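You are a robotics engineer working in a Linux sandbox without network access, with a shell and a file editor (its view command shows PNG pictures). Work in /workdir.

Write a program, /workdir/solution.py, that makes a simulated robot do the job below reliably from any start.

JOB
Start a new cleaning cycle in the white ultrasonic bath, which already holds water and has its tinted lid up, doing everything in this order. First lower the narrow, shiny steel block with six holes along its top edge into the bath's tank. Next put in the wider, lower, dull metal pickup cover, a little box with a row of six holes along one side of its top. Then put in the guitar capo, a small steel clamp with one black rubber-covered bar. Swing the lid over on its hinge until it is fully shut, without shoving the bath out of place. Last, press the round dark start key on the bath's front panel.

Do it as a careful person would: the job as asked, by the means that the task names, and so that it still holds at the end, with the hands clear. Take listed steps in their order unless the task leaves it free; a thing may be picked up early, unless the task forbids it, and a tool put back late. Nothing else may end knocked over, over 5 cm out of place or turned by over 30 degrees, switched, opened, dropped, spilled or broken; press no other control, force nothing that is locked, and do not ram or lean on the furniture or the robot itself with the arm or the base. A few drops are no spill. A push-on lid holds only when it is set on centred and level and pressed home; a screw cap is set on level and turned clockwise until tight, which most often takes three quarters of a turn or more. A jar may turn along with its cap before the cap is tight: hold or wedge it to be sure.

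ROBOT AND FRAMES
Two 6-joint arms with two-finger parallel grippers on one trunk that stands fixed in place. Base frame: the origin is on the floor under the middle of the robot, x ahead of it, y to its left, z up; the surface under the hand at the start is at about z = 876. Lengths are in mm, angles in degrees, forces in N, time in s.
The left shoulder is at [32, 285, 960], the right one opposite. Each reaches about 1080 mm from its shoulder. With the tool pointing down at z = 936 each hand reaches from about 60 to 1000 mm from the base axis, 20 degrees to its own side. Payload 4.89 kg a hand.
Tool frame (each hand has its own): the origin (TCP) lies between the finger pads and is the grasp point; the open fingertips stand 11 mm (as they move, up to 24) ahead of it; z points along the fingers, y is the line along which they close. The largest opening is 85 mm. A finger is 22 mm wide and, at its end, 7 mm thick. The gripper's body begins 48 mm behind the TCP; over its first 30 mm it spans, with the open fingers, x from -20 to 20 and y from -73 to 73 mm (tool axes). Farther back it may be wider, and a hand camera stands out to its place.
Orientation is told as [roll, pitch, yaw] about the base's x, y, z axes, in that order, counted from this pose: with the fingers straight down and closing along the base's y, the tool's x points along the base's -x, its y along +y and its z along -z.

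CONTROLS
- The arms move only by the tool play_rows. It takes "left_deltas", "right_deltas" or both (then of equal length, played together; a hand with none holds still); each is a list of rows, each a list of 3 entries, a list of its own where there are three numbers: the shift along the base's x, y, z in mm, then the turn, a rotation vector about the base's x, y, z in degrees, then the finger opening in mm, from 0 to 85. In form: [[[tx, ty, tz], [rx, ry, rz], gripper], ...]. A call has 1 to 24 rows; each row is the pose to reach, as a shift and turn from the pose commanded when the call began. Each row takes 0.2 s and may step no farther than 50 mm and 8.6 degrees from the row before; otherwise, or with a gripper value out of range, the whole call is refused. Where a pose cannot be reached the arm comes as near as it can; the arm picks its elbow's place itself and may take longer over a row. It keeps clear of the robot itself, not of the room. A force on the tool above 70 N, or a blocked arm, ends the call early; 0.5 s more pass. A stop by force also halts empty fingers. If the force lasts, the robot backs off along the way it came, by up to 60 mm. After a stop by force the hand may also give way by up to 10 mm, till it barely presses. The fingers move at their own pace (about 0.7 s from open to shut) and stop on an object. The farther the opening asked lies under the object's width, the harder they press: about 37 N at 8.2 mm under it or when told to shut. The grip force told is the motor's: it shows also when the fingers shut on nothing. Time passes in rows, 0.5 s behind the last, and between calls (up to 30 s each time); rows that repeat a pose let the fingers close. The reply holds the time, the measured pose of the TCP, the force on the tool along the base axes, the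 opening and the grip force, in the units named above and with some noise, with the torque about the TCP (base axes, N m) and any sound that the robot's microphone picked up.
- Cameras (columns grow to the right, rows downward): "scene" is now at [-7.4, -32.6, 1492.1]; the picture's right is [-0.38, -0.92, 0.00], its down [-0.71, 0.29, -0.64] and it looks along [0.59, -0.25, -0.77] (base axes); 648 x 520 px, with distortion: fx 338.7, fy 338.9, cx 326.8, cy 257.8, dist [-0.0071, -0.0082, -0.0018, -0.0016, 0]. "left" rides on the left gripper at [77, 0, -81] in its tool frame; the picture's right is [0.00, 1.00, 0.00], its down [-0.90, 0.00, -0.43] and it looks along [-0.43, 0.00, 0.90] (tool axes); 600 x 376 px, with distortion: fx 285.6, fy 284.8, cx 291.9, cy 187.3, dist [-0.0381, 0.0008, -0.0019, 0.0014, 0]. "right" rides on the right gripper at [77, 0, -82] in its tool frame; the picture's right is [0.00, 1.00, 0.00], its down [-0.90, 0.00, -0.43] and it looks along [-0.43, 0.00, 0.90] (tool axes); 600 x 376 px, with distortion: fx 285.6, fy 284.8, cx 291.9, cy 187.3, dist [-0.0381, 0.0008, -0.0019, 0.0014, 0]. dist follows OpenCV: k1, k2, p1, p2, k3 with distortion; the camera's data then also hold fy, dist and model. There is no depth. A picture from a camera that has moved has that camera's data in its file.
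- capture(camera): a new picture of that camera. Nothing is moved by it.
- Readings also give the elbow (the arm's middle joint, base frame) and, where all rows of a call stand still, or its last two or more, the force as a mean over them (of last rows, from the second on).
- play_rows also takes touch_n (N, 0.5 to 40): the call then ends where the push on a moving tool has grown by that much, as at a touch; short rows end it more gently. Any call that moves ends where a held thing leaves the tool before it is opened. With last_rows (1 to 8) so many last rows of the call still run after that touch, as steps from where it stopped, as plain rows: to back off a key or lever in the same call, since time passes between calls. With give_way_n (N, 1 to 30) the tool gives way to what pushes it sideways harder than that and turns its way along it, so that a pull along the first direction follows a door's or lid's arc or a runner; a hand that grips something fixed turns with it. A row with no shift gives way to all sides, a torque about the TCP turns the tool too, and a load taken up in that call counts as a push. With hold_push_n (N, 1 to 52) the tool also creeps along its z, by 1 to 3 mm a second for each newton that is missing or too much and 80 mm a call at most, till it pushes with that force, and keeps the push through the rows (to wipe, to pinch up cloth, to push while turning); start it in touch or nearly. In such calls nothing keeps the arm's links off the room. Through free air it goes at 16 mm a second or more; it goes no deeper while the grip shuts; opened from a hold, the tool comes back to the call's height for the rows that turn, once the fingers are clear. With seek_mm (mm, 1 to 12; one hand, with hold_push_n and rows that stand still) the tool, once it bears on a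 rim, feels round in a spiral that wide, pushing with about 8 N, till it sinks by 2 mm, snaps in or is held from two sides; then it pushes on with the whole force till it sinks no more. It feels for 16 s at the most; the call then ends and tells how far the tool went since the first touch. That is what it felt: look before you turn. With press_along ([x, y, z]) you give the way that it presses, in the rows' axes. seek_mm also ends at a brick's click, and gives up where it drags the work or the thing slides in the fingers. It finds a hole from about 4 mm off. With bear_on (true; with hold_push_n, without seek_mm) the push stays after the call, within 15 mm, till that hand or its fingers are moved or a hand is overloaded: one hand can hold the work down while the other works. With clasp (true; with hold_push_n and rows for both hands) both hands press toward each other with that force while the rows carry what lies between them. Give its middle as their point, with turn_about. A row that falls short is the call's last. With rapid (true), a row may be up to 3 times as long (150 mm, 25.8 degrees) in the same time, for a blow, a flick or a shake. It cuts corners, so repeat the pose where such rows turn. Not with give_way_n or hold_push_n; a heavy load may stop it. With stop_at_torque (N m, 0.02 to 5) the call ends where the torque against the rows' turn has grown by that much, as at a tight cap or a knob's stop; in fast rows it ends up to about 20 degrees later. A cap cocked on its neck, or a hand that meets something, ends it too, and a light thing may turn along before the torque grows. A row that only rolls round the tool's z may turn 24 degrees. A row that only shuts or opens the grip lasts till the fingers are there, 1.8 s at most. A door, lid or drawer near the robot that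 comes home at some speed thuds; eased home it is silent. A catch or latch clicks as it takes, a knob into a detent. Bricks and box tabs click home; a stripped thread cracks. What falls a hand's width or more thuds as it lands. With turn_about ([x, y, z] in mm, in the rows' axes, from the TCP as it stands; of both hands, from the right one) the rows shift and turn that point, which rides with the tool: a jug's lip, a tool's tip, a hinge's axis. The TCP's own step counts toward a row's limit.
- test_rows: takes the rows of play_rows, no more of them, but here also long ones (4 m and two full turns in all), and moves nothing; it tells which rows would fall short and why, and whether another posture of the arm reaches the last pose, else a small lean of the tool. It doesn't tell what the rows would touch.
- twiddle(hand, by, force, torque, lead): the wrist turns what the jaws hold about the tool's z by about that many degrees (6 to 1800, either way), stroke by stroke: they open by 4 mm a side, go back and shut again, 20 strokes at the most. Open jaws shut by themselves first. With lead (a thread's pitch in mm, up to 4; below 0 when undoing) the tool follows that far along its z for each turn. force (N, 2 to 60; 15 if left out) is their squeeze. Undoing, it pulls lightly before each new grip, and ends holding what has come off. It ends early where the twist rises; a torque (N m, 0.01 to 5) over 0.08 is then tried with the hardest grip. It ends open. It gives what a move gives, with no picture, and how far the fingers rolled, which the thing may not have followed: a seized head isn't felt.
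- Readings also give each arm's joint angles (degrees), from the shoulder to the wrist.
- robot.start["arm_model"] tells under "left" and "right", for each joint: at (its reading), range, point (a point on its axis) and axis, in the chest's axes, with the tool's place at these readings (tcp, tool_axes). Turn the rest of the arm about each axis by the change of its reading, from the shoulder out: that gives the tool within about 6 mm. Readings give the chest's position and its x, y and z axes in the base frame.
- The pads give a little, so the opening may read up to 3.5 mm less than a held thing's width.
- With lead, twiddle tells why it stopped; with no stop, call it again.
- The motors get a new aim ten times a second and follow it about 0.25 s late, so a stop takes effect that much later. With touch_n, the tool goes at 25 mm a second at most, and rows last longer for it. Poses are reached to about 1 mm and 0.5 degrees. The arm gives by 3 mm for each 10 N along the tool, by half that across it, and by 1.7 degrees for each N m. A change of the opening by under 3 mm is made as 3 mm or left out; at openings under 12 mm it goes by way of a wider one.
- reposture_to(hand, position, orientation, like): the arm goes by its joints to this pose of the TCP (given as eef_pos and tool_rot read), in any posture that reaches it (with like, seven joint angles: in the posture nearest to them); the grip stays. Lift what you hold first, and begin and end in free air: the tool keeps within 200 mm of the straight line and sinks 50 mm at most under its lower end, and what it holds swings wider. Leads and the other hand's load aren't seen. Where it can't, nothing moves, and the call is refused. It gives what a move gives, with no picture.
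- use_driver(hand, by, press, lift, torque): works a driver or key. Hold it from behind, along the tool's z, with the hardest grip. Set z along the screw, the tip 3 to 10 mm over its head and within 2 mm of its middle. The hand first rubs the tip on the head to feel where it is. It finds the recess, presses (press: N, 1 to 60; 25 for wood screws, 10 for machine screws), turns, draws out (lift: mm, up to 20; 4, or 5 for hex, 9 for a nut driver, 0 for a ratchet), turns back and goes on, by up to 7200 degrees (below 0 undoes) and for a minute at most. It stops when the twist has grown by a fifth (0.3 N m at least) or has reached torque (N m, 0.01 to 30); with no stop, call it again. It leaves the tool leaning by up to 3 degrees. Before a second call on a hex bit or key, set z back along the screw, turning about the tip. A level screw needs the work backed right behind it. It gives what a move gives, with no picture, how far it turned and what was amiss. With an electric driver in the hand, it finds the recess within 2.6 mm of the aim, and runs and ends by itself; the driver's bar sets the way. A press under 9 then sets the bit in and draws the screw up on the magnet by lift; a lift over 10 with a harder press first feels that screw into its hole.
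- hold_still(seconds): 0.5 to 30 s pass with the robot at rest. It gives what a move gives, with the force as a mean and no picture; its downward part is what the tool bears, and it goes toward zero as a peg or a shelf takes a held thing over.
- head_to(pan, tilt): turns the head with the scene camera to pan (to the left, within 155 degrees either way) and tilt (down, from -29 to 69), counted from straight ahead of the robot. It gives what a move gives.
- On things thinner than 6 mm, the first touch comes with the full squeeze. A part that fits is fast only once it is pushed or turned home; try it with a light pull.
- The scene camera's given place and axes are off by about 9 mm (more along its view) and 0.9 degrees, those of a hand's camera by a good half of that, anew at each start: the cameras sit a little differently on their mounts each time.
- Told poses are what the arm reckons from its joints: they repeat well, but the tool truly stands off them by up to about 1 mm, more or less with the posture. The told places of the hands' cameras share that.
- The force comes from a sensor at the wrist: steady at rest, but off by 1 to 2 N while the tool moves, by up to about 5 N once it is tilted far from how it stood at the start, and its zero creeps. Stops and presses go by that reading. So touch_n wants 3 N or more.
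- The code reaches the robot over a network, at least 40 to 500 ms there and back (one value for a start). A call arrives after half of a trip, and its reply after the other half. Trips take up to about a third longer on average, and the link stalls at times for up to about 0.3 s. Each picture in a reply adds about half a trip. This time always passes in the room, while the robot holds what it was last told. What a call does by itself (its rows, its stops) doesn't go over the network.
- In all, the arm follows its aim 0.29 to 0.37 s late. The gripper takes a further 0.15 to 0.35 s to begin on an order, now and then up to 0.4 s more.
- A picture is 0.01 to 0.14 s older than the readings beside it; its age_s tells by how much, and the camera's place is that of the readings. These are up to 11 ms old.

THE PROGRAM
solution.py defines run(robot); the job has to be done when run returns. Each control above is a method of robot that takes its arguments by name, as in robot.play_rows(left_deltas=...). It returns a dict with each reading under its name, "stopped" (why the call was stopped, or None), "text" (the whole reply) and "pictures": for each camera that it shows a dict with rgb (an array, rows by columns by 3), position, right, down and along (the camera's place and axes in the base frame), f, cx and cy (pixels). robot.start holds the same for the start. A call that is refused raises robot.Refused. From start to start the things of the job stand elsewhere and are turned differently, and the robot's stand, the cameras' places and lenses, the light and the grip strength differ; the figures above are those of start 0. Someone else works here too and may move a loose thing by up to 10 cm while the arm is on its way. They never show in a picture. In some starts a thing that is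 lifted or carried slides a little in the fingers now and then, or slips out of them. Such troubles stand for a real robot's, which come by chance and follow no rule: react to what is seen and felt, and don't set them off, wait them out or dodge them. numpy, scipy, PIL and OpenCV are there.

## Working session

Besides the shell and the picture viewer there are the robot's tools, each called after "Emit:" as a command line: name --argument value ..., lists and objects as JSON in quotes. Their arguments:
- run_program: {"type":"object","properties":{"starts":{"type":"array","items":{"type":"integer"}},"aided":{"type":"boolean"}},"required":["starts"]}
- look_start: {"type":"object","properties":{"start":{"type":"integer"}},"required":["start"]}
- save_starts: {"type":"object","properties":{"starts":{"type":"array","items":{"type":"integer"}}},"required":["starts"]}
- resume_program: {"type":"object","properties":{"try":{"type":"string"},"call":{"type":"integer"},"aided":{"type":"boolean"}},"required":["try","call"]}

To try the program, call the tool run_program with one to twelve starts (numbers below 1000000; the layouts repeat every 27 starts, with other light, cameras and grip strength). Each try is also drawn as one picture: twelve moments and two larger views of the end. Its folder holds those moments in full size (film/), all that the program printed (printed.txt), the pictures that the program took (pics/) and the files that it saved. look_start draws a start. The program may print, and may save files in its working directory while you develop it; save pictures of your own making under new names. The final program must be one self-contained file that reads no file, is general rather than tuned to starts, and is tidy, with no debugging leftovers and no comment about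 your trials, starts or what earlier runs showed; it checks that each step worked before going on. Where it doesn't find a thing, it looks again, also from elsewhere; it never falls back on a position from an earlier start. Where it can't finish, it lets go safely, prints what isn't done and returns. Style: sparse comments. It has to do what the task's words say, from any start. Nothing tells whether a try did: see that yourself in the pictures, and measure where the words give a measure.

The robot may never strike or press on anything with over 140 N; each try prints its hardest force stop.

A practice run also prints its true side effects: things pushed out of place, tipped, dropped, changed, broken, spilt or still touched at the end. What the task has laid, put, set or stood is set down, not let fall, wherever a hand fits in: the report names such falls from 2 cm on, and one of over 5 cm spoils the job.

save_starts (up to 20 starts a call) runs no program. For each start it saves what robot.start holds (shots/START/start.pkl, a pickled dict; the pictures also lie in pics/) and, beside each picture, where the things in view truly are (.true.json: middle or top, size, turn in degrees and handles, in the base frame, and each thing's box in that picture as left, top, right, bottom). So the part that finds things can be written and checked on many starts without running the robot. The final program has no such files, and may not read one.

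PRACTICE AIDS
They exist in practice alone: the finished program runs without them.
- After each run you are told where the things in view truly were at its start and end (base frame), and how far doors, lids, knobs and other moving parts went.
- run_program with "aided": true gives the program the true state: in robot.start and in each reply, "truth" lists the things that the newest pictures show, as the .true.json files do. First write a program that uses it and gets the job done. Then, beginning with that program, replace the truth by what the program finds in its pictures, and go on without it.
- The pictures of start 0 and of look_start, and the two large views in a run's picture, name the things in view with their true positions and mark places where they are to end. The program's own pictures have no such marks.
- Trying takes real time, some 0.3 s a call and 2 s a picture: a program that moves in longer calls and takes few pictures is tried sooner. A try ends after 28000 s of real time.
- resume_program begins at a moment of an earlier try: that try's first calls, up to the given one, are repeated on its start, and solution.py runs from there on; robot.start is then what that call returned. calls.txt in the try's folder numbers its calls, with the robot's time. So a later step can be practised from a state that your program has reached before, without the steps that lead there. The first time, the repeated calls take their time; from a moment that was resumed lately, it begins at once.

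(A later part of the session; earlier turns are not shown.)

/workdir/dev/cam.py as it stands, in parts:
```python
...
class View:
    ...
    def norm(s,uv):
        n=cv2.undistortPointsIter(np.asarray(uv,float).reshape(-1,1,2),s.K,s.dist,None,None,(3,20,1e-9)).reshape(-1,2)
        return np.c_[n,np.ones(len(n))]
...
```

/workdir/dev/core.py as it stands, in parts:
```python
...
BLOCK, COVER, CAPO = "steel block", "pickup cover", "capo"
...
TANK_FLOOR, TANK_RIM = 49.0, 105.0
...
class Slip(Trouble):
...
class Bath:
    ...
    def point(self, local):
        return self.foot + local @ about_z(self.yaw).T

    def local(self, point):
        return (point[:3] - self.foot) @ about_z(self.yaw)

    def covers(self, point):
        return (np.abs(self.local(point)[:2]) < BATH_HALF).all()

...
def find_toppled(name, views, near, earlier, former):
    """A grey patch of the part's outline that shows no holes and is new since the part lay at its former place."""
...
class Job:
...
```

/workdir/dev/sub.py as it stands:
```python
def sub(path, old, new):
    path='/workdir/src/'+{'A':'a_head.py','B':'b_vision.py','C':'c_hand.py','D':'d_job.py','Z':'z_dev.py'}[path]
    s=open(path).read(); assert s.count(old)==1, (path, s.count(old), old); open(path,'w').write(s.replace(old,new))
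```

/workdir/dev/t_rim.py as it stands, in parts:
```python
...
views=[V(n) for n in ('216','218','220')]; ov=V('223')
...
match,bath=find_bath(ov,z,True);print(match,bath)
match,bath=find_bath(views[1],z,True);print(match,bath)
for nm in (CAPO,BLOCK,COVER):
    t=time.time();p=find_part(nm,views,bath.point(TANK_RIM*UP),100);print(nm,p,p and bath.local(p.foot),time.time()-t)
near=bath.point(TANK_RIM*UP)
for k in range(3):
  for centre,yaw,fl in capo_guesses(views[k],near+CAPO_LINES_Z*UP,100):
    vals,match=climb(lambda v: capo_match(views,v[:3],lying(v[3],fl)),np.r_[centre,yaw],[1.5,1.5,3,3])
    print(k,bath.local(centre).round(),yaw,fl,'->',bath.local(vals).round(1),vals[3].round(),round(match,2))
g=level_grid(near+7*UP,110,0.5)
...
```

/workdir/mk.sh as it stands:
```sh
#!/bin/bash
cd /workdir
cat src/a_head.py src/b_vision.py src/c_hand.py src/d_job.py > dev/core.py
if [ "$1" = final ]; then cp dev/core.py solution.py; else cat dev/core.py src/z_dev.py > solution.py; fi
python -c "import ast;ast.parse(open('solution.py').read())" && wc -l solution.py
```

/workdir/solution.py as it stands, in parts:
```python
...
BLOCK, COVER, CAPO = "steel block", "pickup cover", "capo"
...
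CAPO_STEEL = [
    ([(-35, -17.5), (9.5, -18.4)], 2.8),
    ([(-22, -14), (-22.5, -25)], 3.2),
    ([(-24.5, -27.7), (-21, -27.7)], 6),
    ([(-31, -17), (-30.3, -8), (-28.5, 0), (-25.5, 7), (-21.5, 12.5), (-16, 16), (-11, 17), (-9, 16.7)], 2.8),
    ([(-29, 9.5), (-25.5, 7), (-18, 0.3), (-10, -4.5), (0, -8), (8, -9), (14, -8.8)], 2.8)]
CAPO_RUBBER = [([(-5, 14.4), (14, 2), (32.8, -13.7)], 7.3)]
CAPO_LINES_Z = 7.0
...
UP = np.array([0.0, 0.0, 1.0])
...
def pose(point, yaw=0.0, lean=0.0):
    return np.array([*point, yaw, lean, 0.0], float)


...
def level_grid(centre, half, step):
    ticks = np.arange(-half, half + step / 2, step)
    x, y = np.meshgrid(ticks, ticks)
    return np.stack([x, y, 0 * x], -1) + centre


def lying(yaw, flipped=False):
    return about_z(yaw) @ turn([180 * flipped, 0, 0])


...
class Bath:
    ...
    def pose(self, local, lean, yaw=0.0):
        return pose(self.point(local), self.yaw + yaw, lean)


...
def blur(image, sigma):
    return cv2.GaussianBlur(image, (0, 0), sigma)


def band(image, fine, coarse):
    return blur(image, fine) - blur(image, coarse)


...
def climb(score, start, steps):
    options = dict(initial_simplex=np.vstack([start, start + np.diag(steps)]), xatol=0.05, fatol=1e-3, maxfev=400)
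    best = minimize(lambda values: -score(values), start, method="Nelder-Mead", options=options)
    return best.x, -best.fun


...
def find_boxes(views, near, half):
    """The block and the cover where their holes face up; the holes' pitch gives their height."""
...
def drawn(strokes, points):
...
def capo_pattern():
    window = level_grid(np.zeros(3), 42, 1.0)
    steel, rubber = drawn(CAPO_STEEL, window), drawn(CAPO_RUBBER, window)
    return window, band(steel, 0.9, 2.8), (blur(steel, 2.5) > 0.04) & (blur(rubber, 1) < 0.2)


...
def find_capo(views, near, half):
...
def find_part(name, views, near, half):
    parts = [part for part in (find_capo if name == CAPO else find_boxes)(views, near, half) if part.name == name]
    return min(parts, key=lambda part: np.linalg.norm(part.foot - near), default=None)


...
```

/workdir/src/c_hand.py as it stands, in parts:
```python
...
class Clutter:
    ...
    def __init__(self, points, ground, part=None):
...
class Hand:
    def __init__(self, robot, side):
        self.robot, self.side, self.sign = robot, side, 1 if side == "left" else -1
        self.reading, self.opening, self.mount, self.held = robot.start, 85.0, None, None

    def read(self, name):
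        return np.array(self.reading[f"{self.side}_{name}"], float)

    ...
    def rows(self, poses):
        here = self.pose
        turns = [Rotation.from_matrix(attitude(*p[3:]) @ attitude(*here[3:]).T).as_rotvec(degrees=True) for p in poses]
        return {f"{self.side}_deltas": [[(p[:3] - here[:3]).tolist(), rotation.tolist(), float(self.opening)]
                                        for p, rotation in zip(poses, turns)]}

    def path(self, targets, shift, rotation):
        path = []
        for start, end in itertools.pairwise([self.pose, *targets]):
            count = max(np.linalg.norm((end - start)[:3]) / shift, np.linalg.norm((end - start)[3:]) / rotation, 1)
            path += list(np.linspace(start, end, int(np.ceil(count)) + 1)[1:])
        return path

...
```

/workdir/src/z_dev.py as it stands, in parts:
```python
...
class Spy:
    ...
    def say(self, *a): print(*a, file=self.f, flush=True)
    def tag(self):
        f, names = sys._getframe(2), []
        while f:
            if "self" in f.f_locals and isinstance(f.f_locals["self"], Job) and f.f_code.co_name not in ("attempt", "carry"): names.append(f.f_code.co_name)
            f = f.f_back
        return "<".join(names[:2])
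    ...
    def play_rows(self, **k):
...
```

View /tmp/a.png

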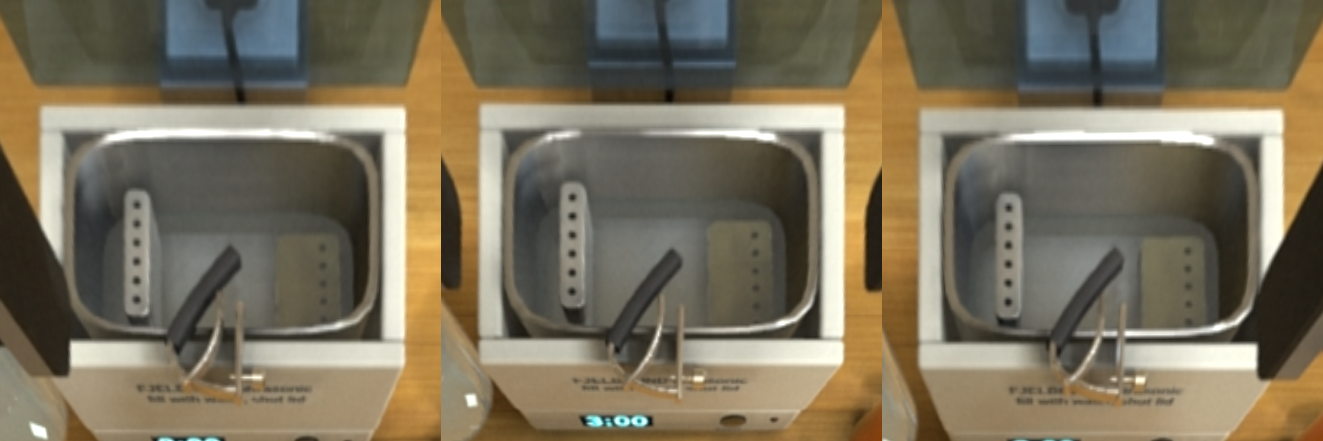

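```bash
cd /workdir/dev && cp -r ../src src_032 && python - <<'E'
from sub import sub
sub('A','''    toppled: bool = False
''','''    toppled: bool = False
    on_rim: bool = False
''')
sub('B','''def capo_guesses(view, centre, half):''','''def capo_picture(points, dark_bar):
    return drawn(CAPO_STEEL, points) - (2 * drawn(CAPO_RUBBER, points) if dark_bar else 0)


def capo_guesses(view, centre, half, dark_bar):''')
sub('B','''shape = band(drawn(CAPO_STEEL, window @ lying(yaw, flipped)), 0.9, 2.2)''','''shape = band(capo_picture(window @ lying(yaw, flipped), dark_bar), 0.9, 2.2)''')
sub('B','''def capo_pattern():
    window = level_grid(np.zeros(3), 42, 1.0)
    steel, rubber = drawn(CAPO_STEEL, window), drawn(CAPO_RUBBER, window)
    return window, band(steel, 0.9, 2.8), (blur(steel, 2.5) > 0.04) & (blur(rubber, 1) < 0.2)


def capo_match(views, centre, axes):
    """How well the capo's steel lines, which are bright in blue on any ground, show at this pose."""
    window, shape, near = capo_pattern()''','''def capo_pattern(dark_bar):
    window = level_grid(np.zeros(3), 42, 1.0)
    picture, rubber = capo_picture(window, dark_bar), drawn(CAPO_RUBBER, window)
    return window, band(picture, 0.9, 2.8), (blur(np.abs(picture), 2.5) > 0.04) & (dark_bar | (blur(rubber, 1) < 0.2))


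def capo_match(views, centre, axes, dark_bar):
    """How well the capo shows at this pose: its steel lines, which are bright in blue, and on light ground its bar."""
    window, shape, near = capo_pattern(dark_bar)''')
sub('B','''def find_capo(views, near, half):
    best, found = 0.58, []
    for centre, yaw, flipped in capo_guesses(views[0], near + CAPO_LINES_Z * UP, half):
        values, match = climb(lambda v: capo_match(views, v[:3], lying(v[3], flipped)),''','''def find_capo(views, near, half, dark_bar):
    best, found = 0.58, []
    for centre, yaw, flipped in capo_guesses(views[0], near + CAPO_LINES_Z * UP, half, dark_bar):
        values, match = climb(lambda v: capo_match(views, v[:3], lying(v[3], flipped), dark_bar),''')
sub('B','''def find_part(name, views, near, half):
    parts = [part for part in (find_capo if name == CAPO else find_boxes)(views, near, half) if part.name == name]
''','''def find_part(name, views, near, half, on_rim=False):
    parts = find_capo(views, near, half, on_rim) if name == CAPO else find_boxes(views, near, half)
    parts = [replace(part, on_rim=on_rim) for part in parts
             if part.name == name and not (on_rim and abs(part.foot[2] - near[2]) > 12)]
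''')
E
cd .. && ./mk.sh final && cd dev && sed -i 's/find_part(nm,views,bath.point(TANK_RIM\*UP),100)/find_part(nm,views,bath.point(TANK_RIM*UP),100,True)/; s/near+CAPO_LINES_Z\*UP,100)/near+CAPO_LINES_Z*UP,100,True)/; s/lying(v\[3\],fl))/lying(v[3],fl),True)/' t_rim.py && python t_rim.py; cp solution_032.py ../solution.py
```

```text
1170 solution.py
[ 1.20699256  6.62016218 -0.67944008  0.0709619   0.19213287 -0.2092245 ] 874.6102628038262
0.10997048819937356 Bath(foot=array([1916.41825844,  435.48736765,  874.6102628 ]), yaw=np.float64(6.6513028263168525))
0.6761906064789871 Bath(foot=array([911.26797651, 389.42074464, 874.6102628 ]), yaw=np.float64(-0.0973632003737465))
capo None None 1.4534697532653809
steel block None None 0.02681565284729004
pickup cover None None 0.02518486976623535
0 [ 52.  25. 112.] 306 False -> [ 52.5  25.9 111.4] 307.0 0.51
0 [ 53. -22. 112.] 54 True -> [ 59.4   3.5 105.8] 54.0 0.53
0 [ 70.  40. 112.] 234 True -> [ 77.8  33.  105.7] 233.0 0.52
0 [ 51.  40. 112.] 312 False -> [ 59.4  19.4 105.7] 307.0 0.53
0 [ 70. -34. 112.] 126 False -> [ 77.2 -33.1 106.2] 127.0 0.5
1 [ 52.  44. 112.] 306 False -> [ 57.7  44.  106.5] 309.0 0.46
1 [ 53.  -2. 112.] 54 True -> [ 58.1 -15.4 106.8] 53.0 0.53
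1 [ 51.  48. 112.] 312 False -> [ 58.4  25.5 106.4] 307.0 0.53
1 [ 71.  60. 112.] 234 True -> [ 78.4  46.8 105.1] 234.0 0.53
1 [ 70.  11. 112.] 126 False -> [ 70.9  10.7 111.4] 127.0 0.46
2 [ 51.  20. 112.] 306 False -> [ 56.1  16.9 108.4] 307.0 0.52
2 [ 51. -15. 112.] 54 True -> [ 58.7 -17.1 106.2] 53.0 0.52
2 [ 69. -32. 112.] 126 False -> [ 76.7 -33.4 106.6] 127.0 0.5
2 [ 49. -40. 112.] 48 True -> [ 59.1 -32.4 105.6] 52.0 0.49
2 [ 69.  31. 112.] 234 True -> [ 76.8  26.5 106.5] 233.0 0.52
```

```bash
cd /workdir/dev && cat > t_rim2.py <<'E'
exec(open('t_rim.py').read().split("for nm in")[0])
import time
for bar in (False,True):
  for y0,yaw0,fl in ((5,0,False),(5,180,False),(5,0,True),(5,180,True),(-40,0,False),(50,0,False)):
    t=time.time()
    near=bath.point([-56,y0,TANK_RIM+7])
    gs=[(c,yaw0+tw,fl) for c in level_grid(near,12,3).reshape(-1,3) for tw in (-8,0,8)]
    gs.sort(key=lambda g:-capo_match(views,g[0],lying(*g[1:]),bar))
    o=[]
    for centre,yaw,fl in gs[:2]:
        vals,match=climb(lambda v: capo_match(views,v[:3],lying(v[3],fl),bar),np.r_[centre,yaw],[1.5,1.5,3,3])
        o+=[bath.local(vals).round(1),vals[3].round(),round(match,2)]
    print(bar,y0,yaw0,fl,*o,round(time.time()-t,1))
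E
python t_rim2.py
```

```text
[ 1.20699256  6.62016218 -0.67944008  0.0709619   0.19213287 -0.2092245 ] 874.6102628038262
0.10997048819937356 Bath(foot=array([1916.41825844,  435.48736765,  874.6102628 ]), yaw=np.float64(6.6513028263168525))
0.6761906064789871 Bath(foot=array([911.26797651, 389.42074464, 874.6102628 ]), yaw=np.float64(-0.0973632003737465))
False 5 0 False [-54.5   7.9 112.8] -2.0 0.5 [-54.6   8.  113. ] -1.0 0.5 0.6
False 5 180 False [-58.3   6.  109.5] 172.0 0.21 [-51.2   0.9 109.9] 170.0 0.23 0.6
False 5 0 True [-43.4  17.2 114.4] -1.0 0.19 [-63.2  17.1 110.1] -0.0 0.12 0.6
False 5 180 True [-63.6   8.1 113.9] 176.0 0.21 [-63.7   8.1 114.1] 176.0 0.21 0.6
False -40 0 False [-39.9 -32.2 107.8] 7.0 0.12 [-38.4 -24.  105.3] 6.0 0.16 0.6
False 50 0 False [-57.5  43.5 109.4] 7.0 0.17 [-36.1  58.1 100.6] 8.0 0.16 0.7
True 5 0 False [-58.2   8.1 119.7] 0.0 0.32 [-55.1   7.8 114.1] -2.0 0.31 0.6
True 5 180 False [-56.8  16.4 114.2] 184.0 0.24 [-64.7   8.2 112.2] 175.0 0.2 0.7
True 5 0 True [-43.4  16.6 112.2] -6.0 0.09 [-57.7   6.7 108.8] -9.0 0.1 0.7
True 5 180 True [-36.   -6.4 109.9] 159.0 0.2 [-69.5  -2.5 111.4] 163.0 0.14 0.8
True -40 0 False [-37.1 -30.2 102.8] 8.0 0.09 [-37.3 -41.2 103.6] 8.0 0.1 0.7
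True 50 0 False [-59.1  42.2 111.7] -18.0 0.12 [-54.   35.6 110.3] -10.0 0.11 0.7
```

```bash
cd /workdir/dev && cp src_032/*.py ../src/ && python - <<'E'
from sub import sub
sub('A','''    toppled: bool = False
''','''    toppled: bool = False
    on_rim: bool = False
''')
sub('A','''    def __init__(self, name, place):
        super().__init__(f"the {name} slipped out of the fingers")
        self.name, self.place = name, place
''','''    def __init__(self, part):
        super().__init__(f"the {part.name} slipped out of the fingers")
        self.part = part
''')
sub('B','''def find_capo(views, near, half):
    best, found = 0.58, []
    for centre, yaw, flipped in capo_guesses(views[0], near + CAPO_LINES_Z * UP, half):
''','''def fit_capo(views, guesses, least):
    best, found = least, []
    for centre, yaw, flipped in guesses:
''')
sub('B','''    parts = [part for part in (find_capo if name == CAPO else find_boxes)(views, near, half) if part.name == name]
    return min(parts, key=lambda part: np.linalg.norm(part.foot - near), default=None)


# Parts that have fallen over
''','''    if name == CAPO:
        parts = fit_capo(views, capo_guesses(views[0], near + CAPO_LINES_Z * UP, half), 0.58)
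    else:
        parts = [part for part in find_boxes(views, near, half) if part.name == name]
    return min(parts, key=lambda part: np.linalg.norm(part.foot - near), default=None)


# Parts that have fallen

def find_on_rim(fallen, views, bath):
    """A part that has slipped onto the bath's front rim, where it lies turned much as it was held."""
    near = bath.point([-56, bath.local(fallen.foot)[1], TANK_RIM])
    if fallen.name == CAPO:
        centres = level_grid(near + CAPO_LINES_Z * UP, 12, 3).reshape(-1, 3)
        guesses = [(centre, fallen.yaw + twist, fallen.flipped) for centre in centres for twist in (-8, 0, 8)]
        guesses.sort(key=lambda guess: -capo_match(views, guess[0], lying(*guess[1:])))
        parts = fit_capo(views, guesses[:3], 0.33)
    else:
        parts = find_boxes(views, near, 90)
    return next((replace(part, on_rim=True) for part in parts
                 if part.name == fallen.name and (np.abs(bath.local(part.foot) - bath.local(near)) < [20, 40, 12]).all()),
                None)

''')
sub('C','''            name, self.held, back = self.held.part.name, None, start - self.pose[:3]
            raise Slip(name, self.pose[:3] + back * 60 / max(60, np.linalg.norm(back)))
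''','''            held, self.held, back = self.held, None, start - self.pose[:3]
            place = self.pose[:3] + back * 60 / max(60, np.linalg.norm(back))
            raise Slip(replace(held.part, foot=place, yaw=self.pose[3] + held.turn))
''')
sub('D','''self.before_grasp, self.dropped, self.toppled = {}, set(), set()''','''self.before_grasp, self.dropped, self.toppled = {}, {}, set()''')
sub('D','''        part = find_part(name, views, spot, half) if views else None
        if views and not part and name in self.toppled:
            earlier, former = self.before_grasp[name]
            part = find_toppled(name, views, np.r_[self.seen[name][:2], self.bench], self.lane_views + earlier, former)
        if part and not self.bath.covers(part.foot):
''','''        if not views:
            return None
        part = find_part(name, views, spot, half)
        if not part and name == self.at_tank and name in self.dropped:
            part = find_on_rim(self.dropped[name], views, self.bath)
        if not part and name in self.toppled:
            earlier, former = self.before_grasp[name]
            part = find_toppled(name, views, np.r_[self.seen[name][:2], self.bench], self.lane_views + earlier, former)
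        if part and (part.on_rim or not self.bath.covers(part.foot)):
''')
sub('D','''name in self.dropped - self.toppled:''','''name in self.dropped and name not in self.toppled:''')
sub('D','''        if not part.toppled:
            part = self.sight_again''','''        if not (part.toppled or part.on_rim):
            part = self.sight_again''')
sub('D','''                    self.dropped.add(trouble.name)
                    self.seen[trouble.name] = trouble.place
''','''                    self.dropped[trouble.part.name] = trouble.part
                    self.seen[trouble.part.name] = trouble.part.foot
''')
sub('Z','''DROPS = 0
''','''DROPS = 0
RIM = 1
''')
sub('Z','''        r = self.r.play_rows(**k); self.n += 1
''','''        if RIM and hand.held and JOB.at_tank == hand.held.part.name and "touch_n" not in k and self.tag() == "lower<load" and self.drops.get(hand.held.part.name, 0) < RIM and len(rows) > 6:
            held = hand.held; self.drops[held.part.name] = self.drops.get(held.part.name, 0) + 1
            x = self.rng.uniform(-63, -52); slot = {BLOCK: 32, COVER: -8, CAPO: 4}[held.part.name]
            goal = JOB.bath.pose(np.array([x, slot, 116]) - held.offset, held.lean)
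            rr = hand.rows(hand.path([goal, goal, goal], 20, 8))[s + "_deltas"]
            rr += [[rr[-1][0], rr[-1][1], held.width + 22]] * 4 + [[list(np.add(rr[-1][0], [0, 0, z])), rr[-1][1], held.width + 22] for z in (15, 35)]
            r = self.r.play_rows(**{s + "_deltas": rr}); self.n += 1; self.say("FORCED RIM DROP", held.part.name, round(x, 1))
            k = {s + "_deltas": [[[0, 0, 0], [0, 0, 0], 0]] * 4}
        r = self.r.play_rows(**k); self.n += 1
''')
sub('Z','''"find_toppled") if''','''"find_toppled", "find_on_rim") if''')
sub('Z','''real_survey = Job.survey''','''real_fit = fit_capo
def fit_capo(views, guesses, least):
    if least < 0.5:
        for c, yaw, fl in guesses[:1]:
            v, m = climb(lambda v: capo_match(views, v[:3], lying(v[3], fl)), np.r_[c, yaw], [1.5, 1.5, 3, 3]); SPY.say("    rimmatch", round(m, 2), JOB.bath.local(v).round(1), round(v[3]))
    return real_fit(views, guesses, least)
real_survey = Job.survey''')
E
cd .. && ./mk.sh && awk 'length>120{print FILENAME": "FNR}' src/[a-d]*.py
```

```text
1295 solution.py
src/b_vision.py: 341
```

Emit:
run_program --starts '[535,526,540,541,542,543]' --aided true

```text
start 535: the program ran to its end; ended at 949 s after 693 calls; force stops 0; side effects: pickup cover was dropped, not set down; pickup cover was let fall 8 cm into its place; picture: runs/033_start535/film.png
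truly, at the start (base frame, mm): tremolo block middle [235.0, 366.0, 894.0], turned 111.0 degrees; ultrasonic bath middle [910.0, 390.0, 929.0], turned -90.0 degrees; pickup cover middle [293.0, 178.0, 885.0], turned -179.0 degrees; capo middle [401.0, -499.0, 885.0], turned -34.0 degrees; bath lid middle [962.0, 390.0, 1052.0], turned to 75.0 degrees (shut 0.0, open 100.0); start key middle [842.0, 340.0, 902.0], slid to -0.0 (shut 0.0, open 2.0); guitar neck middle [580.0, 93.0, 891.0], turned 90.0 degrees; press lever middle [734.0, 668.0, 1142.0], turned to -0.0 degrees (shut 0.0, open 110.0); fourth tuning key middle [527.0, 370.0, 886.0], turned to -0.0 degrees (shut 0.0, open 360.0); oiling tin middle [540.0, 500.0, 882.0], turned -90.0 degrees; fifth tuning key middle [527.0, 334.0, 886.0], turned to -0.0 degrees (shut 0.0, open 360.0); press ram middle [670.0, 700.0, 1012.0], slid to 0.0 (shut 0.0, open 24.0); sixth tuning key middle [527.0, 298.0, 886.0], turned to -0.0 degrees (shut 0.0, open 360.0); felt rubbing block middle [520.0, -310.0, 891.0], turned -10.0 degrees
truly, at the end (base frame, mm): tremolo block middle [856.0, 421.0, 988.0], turned 0.0 degrees; ultrasonic bath middle [910.0, 390.0, 929.0], turned -90.0 degrees; pickup cover middle [693.0, 314.0, 887.0], turned 41.0 degrees; capo middle [401.0, -499.0, 885.0], turned -34.0 degrees; bath lid middle [962.0, 390.0, 1052.0], turned to 75.0 degrees (shut 0.0, open 100.0); start key middle [842.0, 340.0, 902.0], slid to -0.0 (shut 0.0, open 2.0); capo jaw middle [397.0, -495.0, 885.0], turned to -0.0 degrees (shut 10.0, open -8.0); press lever middle [734.0, 668.0, 1142.0], turned to -0.0 degrees (shut 0.0, open 110.0); oiling tin middle [540.0, 500.0, 882.0], turned -90.0 degrees; guitar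 body middle [373.0, -764.0, 907.0], turned -90.0 degrees; press ram middle [670.0, 700.0, 1012.0], slid to 0.0 (shut 0.0, open 24.0); black wire middle [457.0, -817.0, 929.0]; brown wire middle [452.0, -835.0, 933.0]; earbud middle [600.0, -605.0, 886.0], turned -90.0 degrees; truss rod wrench middle [613.0, -496.0, 885.0], turned 177.0 degrees; fourth tuning key middle [527.0, 370.0, 886.0], turned to -0.0 degrees (shut 0.0, open 360.0)
truly, parts that move: bath lid turns from 0 (shut) to 100 (open) degrees: 75 at the start, 75 to 75 on the way, 75 at the end; start key slides from 0 (shut) to 2 (open) mm: -0 at the start, -0 to -0 on the way, -0 at the end; press lever turns from 0 (shut) to 110 (open) degrees: -0 at the start, -0 to -0 on the way, -0 at the end; fourth tuning key turns from 0 (shut) to 360 (open) degrees: -0 at the start, -0 to -0 on the way, -0 at the end; fifth tuning key turns from 0 (shut) to 360 (open) degrees: -0 at the start, -0 to -0 on the way, -0 at the end; press ram slides from 0 (shut) to 24 (open) mm: 0 at the start, 0 to 0 on the way, 0 at the end; sixth tuning key turns from 0 (shut) to 360 (open) degrees: -0 at the start, -0 to -0 on the way, -0 at the end; capo jaw turns from 10 (shut) to -8 (open) degrees: -0 at the start, -0 to -0 on the way, -0 at the end
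Trouble: the steel block slipped out of the fingers.
Trouble: the steel block slipped out of the fingers.
The steel block lies in the tank.
Trouble: the grip on the pickup cover missed.
Trouble: the pickup cover slipped out of the fingers.
Trouble: the pickup cover is not to be seen.
Trouble: the pickup cover is not to be seen.
Trouble: the pickup cover is not to be seen.
Trouble: the pickup cover is not to be seen.
Trouble: the pickup cover is not to be seen.
Trouble: the pickup cover is not to be seen.
Trouble: the pickup cover is not to be seen.
Trouble: the pickup cover is not to be seen.
Not done: putting in the pickup cover, putting in the capo, shutting the lid, pressing the start key.

start 526: the program ran to its end; ended at 424 s after 261 calls; force stops 0; side effects: none; picture: runs/033_start526/film.png
truly, at the start (base frame, mm): tremolo block middle [430.0, -119.0, 894.0], turned -147.0 degrees; ultrasonic bath middle [960.0, 40.0, 929.0], turned -90.0 degrees; pickup cover middle [486.0, 34.0, 885.0], turned 86.0 degrees; capo middle [497.0, -809.0, 885.0], turned -169.0 degrees; bath lid middle [1012.0, 40.0, 1052.0], turned to 75.0 degrees (shut 0.0, open 100.0); start key middle [892.0, -10.0, 902.0], slid to -0.0 (shut 0.0, open 2.0); guitar neck middle [630.0, -257.0, 891.0], turned 90.0 degrees; sixth tuning key middle [577.0, -52.0, 886.0], turned to -0.0 degrees (shut 0.0, open 360.0)
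truly, at the end (base frame, mm): ultrasonic bath middle [961.0, 40.0, 929.0], turned -90.0 degrees; pickup cover middle [969.0, 12.0, 943.0], turned 28.0 degrees; bath lid middle [959.0, 40.0, 986.0], turned to -0.0 degrees (shut 0.0, open 100.0); start key middle [893.0, -10.0, 902.0], slid to -0.0 (shut 0.0, open 2.0); felt rubbing block middle [570.0, -660.0, 891.0], turned -10.0 degrees
truly, parts that move: bath lid turns from 0 (shut) to 100 (open) degrees: 75 at the start, -0 to 75 on the way, -0 at the end; start key slides from 0 (shut) to 2 (open) mm: -0 at the start, -0 to 1.5 on the way, -0 at the end; sixth tuning key turns from 0 (shut) to 360 (open) degrees: -0 at the start, -0 to -0 on the way, -0 at the end; fourth tuning key turns from 0 (shut) to 360 (open) degrees: -0 at the start, -0 to -0 on the way, -0 at the end; fifth tuning key turns from 0 (shut) to 360 (open) degrees: -0 at the start, -0 to -0 on the way, -0 at the end; third tuning key turns from 0 (shut) to 360 (open) degrees: 0 at the start, 0 to 0 on the way, 0 at the end; second tuning key turns from 0 (shut) to 360 (open) degrees: 0 at the start, 0 to 0 on the way, 0 at the end; first tuning key turns from 0 (shut) to 360 (open) degrees: 0 at the start, 0 to 0 on the way, 0 at the end
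Trouble: the steel block slipped out of the fingers.
The steel block lies in the tank.
Trouble: the pickup cover slipped out of the fingers.
The pickup cover lies in the tank.
Trouble: the capo slipped out of the fingers.
Done.

start 540: the program ran to its end; ended at 231 s after 230 calls; force stops 9, the hardest at 113 N; side effects: trem block was dropped, not set down; tremolo block was let fall 9 cm into its place; picture: runs/033_start540/film.png
truly, at the start (base frame, mm): tremolo block middle [361.0, 127.0, 894.0], turned -58.0 degrees; ultrasonic bath middle [960.0, 90.0, 929.0], turned -90.0 degrees; pickup cover middle [513.0, -59.0, 885.0], turned -120.0 degrees; capo middle [472.0, -778.0, 885.0], turned 54.0 degrees; bath lid middle [1012.0, 90.0, 1052.0], turned to 75.0 degrees (shut 0.0, open 100.0); start key middle [892.0, 40.0, 902.0], slid to -0.0 (shut 0.0, open 2.0); oiling tin middle [590.0, 200.0, 882.0], turned -90.0 degrees; fourth tuning key middle [577.0, 70.0, 886.0], turned to -0.0 degrees (shut 0.0, open 360.0); fifth tuning key middle [577.0, 34.0, 886.0], turned to -0.0 degrees (shut 0.0, open 360.0); press lever middle [784.0, 368.0, 1142.0], turned to -0.0 degrees (shut 0.0, open 110.0); guitar neck middle [630.0, -207.0, 891.0], turned 90.0 degrees; sixth tuning key middle [577.0, -2.0, 886.0], turned to -0.0 degrees (shut 0.0, open 360.0); press ram middle [720.0, 400.0, 1012.0], slid to 0.0 (shut 0.0, open 24.0); third tuning key middle [683.0, 70.0, 886.0], turned to 0.0 degrees (shut 0.0, open 360.0); second tuning key middle [683.0, 34.0, 886.0], turned to 0.0 degrees (shut 0.0, open 360.0)
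truly, at the end (base frame, mm): tremolo block middle [678.0, 127.0, 894.0], turned 166.0 degrees; ultrasonic bath middle [960.0, 90.0, 929.0], turned -90.0 degrees; pickup cover middle [513.0, -59.0, 885.0], turned -120.0 degrees; capo middle [472.0, -778.0, 885.0], turned 54.0 degrees; bath lid middle [1012.0, 90.0, 1052.0], turned to 75.0 degrees (shut 0.0, open 100.0); start key middle [892.0, 40.0, 902.0], slid to -0.0 (shut 0.0, open 2.0); felt rubbing block middle [570.0, -610.0, 891.0], turned -10.0 degrees; capo jaw middle [468.0, -782.0, 885.0], turned to -0.0 degrees (shut 10.0, open -8.0)
truly, parts that move: bath lid turns from 0 (shut) to 100 (open) degrees: 75 at the start, 75 to 75 on the way, 75 at the end; start key slides from 0 (shut) to 2 (open) mm: -0 at the start, -0 to -0 on the way, -0 at the end; fourth tuning key turns from 0 (shut) to 360 (open) degrees: -0 at the start, -0 to -0 on the way, -0 at the end; fifth tuning key turns from 0 (shut) to 360 (open) degrees: -0 at the start, -0 to -0 on the way, -0 at the end; press lever turns from 0 (shut) to 110 (open) degrees: -0 at the start, -0 to -0 on the way, -0 at the end; sixth tuning key turns from 0 (shut) to 360 (open) degrees: -0 at the start, -0 to -0 on the way, -0 at the end; press ram slides from 0 (shut) to 24 (open) mm: 0 at the start, 0 to 0 on the way, 0 at the end; third tuning key turns from 0 (shut) to 360 (open) degrees: 0 at the start, 0 to 0 on the way, 0 at the end
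Trouble: the steel block slipped out of the fingers.
Trouble: the left hand was held up: stopped in row 3 (left hand): the force on the tool passed its limit at 77 N (the readings are from after the stop); the commanded pose is now the measured one.
Trouble: the left hand was held up: stopped in row 3 (left hand): the force on the tool passed its limit at 81 N (the readings are from after the stop); the commanded pose is now the measured one.
Trouble: the left hand was held up: stopped in row 3 (left hand): the force on the tool passed its limit at 77 N (the readings are from after the stop); the commanded pose is now the measured one.
Trouble: the left hand was held up: stopped in row 3 (left hand): the force on the tool passed its limit at 113 N (the readings are from after the stop); the commanded pose is now the measured one.
Trouble: the left hand was held up: stopped in row 3 (left hand): the force on the tool passed its limit at 107 N (the readings are from after the stop); the commanded pose is now the measured one.
Trouble: the left hand was held up: stopped in row 3 (left hand): the force on the tool passed its limit at 89 N (the readings are from after the stop); the commanded pose is now the measured one.
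Trouble: the left hand was held up: stopped in row 3 (left hand): the force on the tool passed its limit at 96 N (the readings are from after the stop); the commanded pose is now the measured one.
Trouble: the left hand was held up: stopped in row 2 (left hand): the force on the tool passed its limit at 70 N (the readings are from after the stop); the commanded pose is now the measured one.
Trouble: the left hand was held up: stopped in row 3 (left hand): the force on the tool passed its limit at 100 N (the readings are from after the stop); the commanded pose is now the measured one.
Not done: putting in the steel block, putting in the pickup cover, putting in the capo, shutting the lid, pressing the start key.

start 541: the program ran to its end; ended at 471 s after 291 calls; force stops 0; side effects: none; picture: runs/033_start541/film.png
truly, at the start (base frame, mm): tremolo block middle [451.0, 295.0, 894.0], turned 23.0 degrees; ultrasonic bath middle [910.0, 190.0, 929.0], turned -90.0 degrees; pickup cover middle [417.0, 80.0, 885.0], turned 39.0 degrees; capo middle [596.0, -909.0, 885.0], turned -76.0 degrees; bath lid middle [962.0, 190.0, 1052.0], turned to 75.0 degrees (shut 0.0, open 100.0); start key middle [842.0, 140.0, 902.0], slid to -0.0 (shut 0.0, open 2.0)
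truly, at the end (base frame, mm): ultrasonic bath middle [911.0, 190.0, 929.0], turned -90.0 degrees; bath lid middle [909.0, 190.0, 986.0], turned to -0.0 degrees (shut 0.0, open 100.0); start key middle [843.0, 140.0, 902.0], slid to -0.0 (shut 0.0, open 2.0); felt rubbing block middle [520.0, -510.0, 891.0], turned -10.0 degrees; press ram middle [670.0, 500.0, 1012.0], slid to 0.0 (shut 0.0, open 24.0); press lever middle [734.0, 468.0, 1142.0], turned to -0.0 degrees (shut 0.0, open 110.0)
truly, parts that move: bath lid turns from 0 (shut) to 100 (open) degrees: 75 at the start, -0 to 75 on the way, -0 at the end; start key slides from 0 (shut) to 2 (open) mm: -0 at the start, -0 to 1.5 on the way, -0 at the end; sixth tuning key turns from 0 (shut) to 360 (open) degrees: -0 at the start, -0 to -0 on the way, -0 at the end; fifth tuning key turns from 0 (shut) to 360 (open) degrees: -0 at the start, -0 to -0 on the way, -0 at the end; fourth tuning key turns from 0 (shut) to 360 (open) degrees: -0 at the start, -0 to -0 on the way, -0 at the end; first tuning key turns from 0 (shut) to 360 (open) degrees: 0 at the start, 0 to 0 on the way, 0 at the end; second tuning key turns from 0 (shut) to 360 (open) degrees: 0 at the start, 0 to 0 on the way, 0 at the end; third tuning key turns from 0 (shut) to 360 (open) degrees: 0 at the start, 0 to 0 on the way, 0 at the end
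Trouble: the steel block slipped out of the fingers.
Trouble: the pickup cover slipped out of the fingers.
The pickup cover lies in the tank.
Trouble: the capo slipped out of the fingers.
Done.

start 542: the program ran to its end; ended at 575 s after 362 calls; force stops 0; side effects: none; picture: runs/033_start542/film.png
truly, at the start (base frame, mm): tremolo block middle [361.0, -90.0, 894.0], turned -90.0 degrees; ultrasonic bath middle [966.0, 65.0, 929.0], turned -102.0 degrees; pickup cover middle [373.0, 253.0, 885.0], turned 94.0 degrees; capo middle [567.0, -721.0, 885.0], turned 173.0 degrees; bath lid middle [1016.0, 54.0, 1052.0], turned to 74.0 degrees (shut 0.0, open 100.0); start key middle [889.0, 31.0, 902.0], slid to -0.0 (shut 0.0, open 2.0); fourth tuning key middle [527.0, 70.0, 886.0], turned to -0.0 degrees (shut 0.0, open 360.0); fifth tuning key middle [527.0, 34.0, 886.0], turned to -0.0 degrees (shut 0.0, open 360.0); oiling tin middle [540.0, 200.0, 882.0], turned -90.0 degrees; sixth tuning key middle [527.0, -2.0, 886.0], turned to -0.0 degrees (shut 0.0, open 360.0)
truly, at the end (base frame, mm): tremolo block middle [981.0, 112.0, 943.0], turned -12.0 degrees; ultrasonic bath middle [966.0, 65.0, 929.0], turned -102.0 degrees; bath lid middle [964.0, 65.0, 986.0], turned to -0.0 degrees (shut 0.0, open 100.0); start key middle [889.0, 31.0, 902.0], slid to -0.0 (shut 0.0, open 2.0); felt rubbing block middle [520.0, -610.0, 891.0], turned -10.0 degrees; press ram middle [670.0, 400.0, 1012.0], slid to 0.0 (shut 0.0, open 24.0); press lever middle [734.0, 368.0, 1142.0], turned to -0.0 degrees (shut 0.0, open 110.0)
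truly, parts that move: bath lid turns from 0 (shut) to 100 (open) degrees: 74 at the start, -0 to 74 on the way, -0 at the end; start key slides from 0 (shut) to 2 (open) mm: -0 at the start, -0 to 1.5 on the way, -0 at the end; fourth tuning key turns from 0 (shut) to 360 (open) degrees: -0 at the start, -0 to -0 on the way, -0 at the end; fifth tuning key turns from 0 (shut) to 360 (open) degrees: -0 at the start, -0 to -0 on the way, -0 at the end; sixth tuning key turns from 0 (shut) to 360 (open) degrees: -0 at the start, -0 to -0 on the way, -0 at the end; capo jaw turns from 10 (shut) to -8 (open) degrees: -0 at the start, -0.4 to -0 on the way, -0.4 at the end; third tuning key turns from 0 (shut) to 360 (open) degrees: 0 at the start, 0 to 0 on the way, 0 at the end; second tuning key turns from 0 (shut) to 360 (open) degrees: 0 at the start, 0 to 0 on the way, 0 at the end
Trouble: the steel block slipped out of the fingers.
Trouble: the grip on the steel block missed.
Trouble: the grip on the steel block missed.
Trouble: the steel block slipped out of the fingers.
Trouble: the pickup cover slipped out of the fingers.
The pickup cover lies in the tank.
Trouble: the capo slipped out of the fingers.
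Done.

start 543: the program ran to its end; ended at 682 s after 449 calls; force stops 0; side effects: capo was let fall 4 cm into its place; picture: runs/033_start543/film.png
truly, at the start (base frame, mm): tremolo block middle [331.0, -140.0, 894.0], turned 40.0 degrees; ultrasonic bath middle [910.0, 90.0, 929.0], turned -90.0 degrees; pickup cover middle [308.0, -28.0, 885.0], turned 48.0 degrees; capo middle [624.0, -843.0, 885.0], turned -90.0 degrees; bath lid middle [962.0, 90.0, 1052.0], turned to 75.0 degrees (shut 0.0, open 100.0); start key middle [842.0, 40.0, 902.0], slid to -0.0 (shut 0.0, open 2.0); fourth tuning key middle [527.0, 70.0, 886.0], turned to -0.0 degrees (shut 0.0, open 360.0); fifth tuning key middle [527.0, 34.0, 886.0], turned to -0.0 degrees (shut 0.0, open 360.0); oiling tin middle [540.0, 200.0, 882.0], turned -90.0 degrees; sixth tuning key middle [527.0, -2.0, 886.0], turned to -0.0 degrees (shut 0.0, open 360.0); guitar neck middle [580.0, -207.0, 891.0], turned 90.0 degrees; third tuning key middle [633.0, 70.0, 886.0], turned to 0.0 degrees (shut 0.0, open 360.0)
truly, at the end (base frame, mm): ultrasonic bath middle [910.0, 90.0, 929.0], turned -90.0 degrees; bath lid middle [908.0, 90.0, 986.0], turned to -0.0 degrees (shut 0.0, open 100.0); start key middle [842.0, 40.0, 902.0], slid to -0.0 (shut 0.0, open 2.0); felt rubbing block middle [520.0, -610.0, 891.0], turned -10.0 degrees; press ram middle [670.0, 400.0, 1012.0], slid to 0.0 (shut 0.0, open 24.0); press lever middle [734.0, 368.0, 1142.0], turned to -0.0 degrees (shut 0.0, open 110.0)
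truly, parts that move: bath lid turns from 0 (shut) to 100 (open) degrees: 75 at the start, -0 to 75 on the way, -0 at the end; start key slides from 0 (shut) to 2 (open) mm: -0 at the start, -0 to 1.5 on the way, -0 at the end; fourth tuning key turns from 0 (shut) to 360 (open) degrees: -0 at the start, -0 to -0 on the way, -0 at the end; fifth tuning key turns from 0 (shut) to 360 (open) degrees: -0 at the start, -0 to -0 on the way, -0 at the end; sixth tuning key turns from 0 (shut) to 360 (open) degrees: -0 at the start, -0 to -0 on the way, -0 at the end; third tuning key turns from 0 (shut) to 360 (open) degrees: 0 at the start, 0 to 0 on the way, 0 at the end; second tuning key turns from 0 (shut) to 360 (open) degrees: 0 at the start, 0 to 0 on the way, 0 at the end; first tuning key turns from 0 (shut) to 360 (open) degrees: 0 at the start, 0 to 0 on the way, 0 at the end
Trouble: the steel block slipped out of the fingers.
Trouble: the grip on the steel block missed.
Trouble: the grip on the steel block missed.
Trouble: the steel block slipped out of the fingers.
Trouble: the grip on the steel block missed.
Trouble: the pickup cover slipped out of the fingers.
Trouble: the capo slipped out of the fingers.
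The capo lies in the tank.
Done.
```

```bash
cd /workdir && for s in 540; do echo == $s; awk '/FORCED/{p=1} p' runs/033_start$s/trace.txt | grep -v "^    room" | cut -c1-230 | head -48; done
```

```text
== 540
FORCED RIM DROP steel block -59.9
#50 73.8 lower<load l [895.6, 121.9, 1078.5] [0.0, -24.7, -0.1] F [-0.4, 1.0, -0.4] w 0.0 29.5 
      TRUE tremolo block [678.0, 127.0, 894.0] 166.0 180
!!! TROUBLE the steel block slipped out of the fingers
#51 76.0 recover l [740.5, 122.1, 1078.2] [0.0, -24.8, -0.1] F [-0.1, 0.9, -0.4] w 0.0 29.8 
   test fell_in<load left hand would fall short: row 2, 3, 4, 5 (row 2: the arm is stretched; short by 5.0 mm and 1.0 degrees; anot
#54 78.8 fell_in<load l [741.7, 64.5, 1147.4] [0.1, -12.1, -0.1] F [-0.4, 0.6, -0.7] w 85.3 0.0 
#55 pic 16 fell_in<load
#56 80.2 fell_in<load l [787.5, 90.5, 1146.9] [0.1, -12.1, -0.1] F [-0.4, 0.4, -0.5] w 85.3 0.1 
#57 pic 17 fell_in<load
#58 81.6 fell_in<load l [742.3, 114.0, 1147.4] [0.1, -12.1, -0.1] F [-0.3, 0.3, 0.3] w 85.3 0.0 
#59 pic 18 fell_in<load
    find_part None
    find_on_rim None
#60 83.8 overview<tank_filled l [840.1, 89.3, 1155.4] [-0.2, -44.7, 0.1] F [-0.7, 1.6, 0.1] w 85.3 0.2 
#61 pic 19 overview<tank_filled
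    find_bath (0.96 ([960.69  89.57 875.6 ] 0.14))
    changed_share 0.0
    least_lean 25
   test inspect<fetch left hand would fall short: row 2, 3, 4, 5 (row 2: joint 3 at its end (1 is at the shoulder); short by 1.0 mm 
#66 86.6 inspect<fetch l [772.8, 85.3, 1147.9] [0.1, -12.2, 0.0] F [-0.3, 0.5, 0.0] w 85.3 0.0 
#67 pic 20 inspect<fetch
#68 88.0 inspect<fetch l [817.5, 109.9, 1147.1] [-0.3, -11.9, 0.1] F [-0.4, 1.4, -0.4] w 85.3 0.1 
#69 pic 21 inspect<fetch
#70 89.5 inspect<fetch l [772.8, 135.9, 1147.6] [0.2, -12.1, 0.0] F [-0.9, 0.1, -0.4] w 85.3 0.1 
#71 pic 22 inspect<fetch
    find_part None
    find_on_rim None
#73 92.9 search<search l [501.4, 225.0, 1170.3] [-0.3, 0.0, -0.1] F [0.2, 0.0, -0.8] w 85.3 0.0 
#74 pic 23 search<search
    find_part None
    find_on_rim None
#76 96.0 search<search l [500.8, -10.3, 1169.3] [0.3, 0.0, 0.0] F [0.4, 0.4, -0.3] w 85.3 0.2 
#77 pic 24 search<search
    find_part None
    find_on_rim None
#79 100.4 search<search l [500.8, 459.7, 1169.4] [-0.2, 0.0, 0.4] F [0.9, 0.2, -0.6] w 85.3 0.0 
#80 pic 25 search<search
    find_part None
    find_on_rim None
   test inspect<fetch left hand would fall short: row 2, 3, 4, 5 (row 2: joint 3 at its end (1 is at the shoulder); short by 56.0 mm
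#83 105.0 inspect<fetch l [772.8, 85.0, 1147.5] [0.4, -11.9, -0.2] F [-0.3, 0.5, 0.2] w 85.3 0.0 
#84 pic 26 inspect<fetch
#85 106.4 inspect<fetch l [818.0, 110.8, 1147.2] [-0.1, -11.7, -0.1] F [-0.8, 0.9, 0.2] w 85.3 0.0 
#86 pic 27 inspect<fetch
#87 107.8 inspect<fetch l [772.7, 134.2, 1147.2] [-0.3, -12.3, -0.1] F [-0.4, -0.2, -0.3] w 85.3 0.0 
#88 pic 28 inspect<fetch
    find_part None
```

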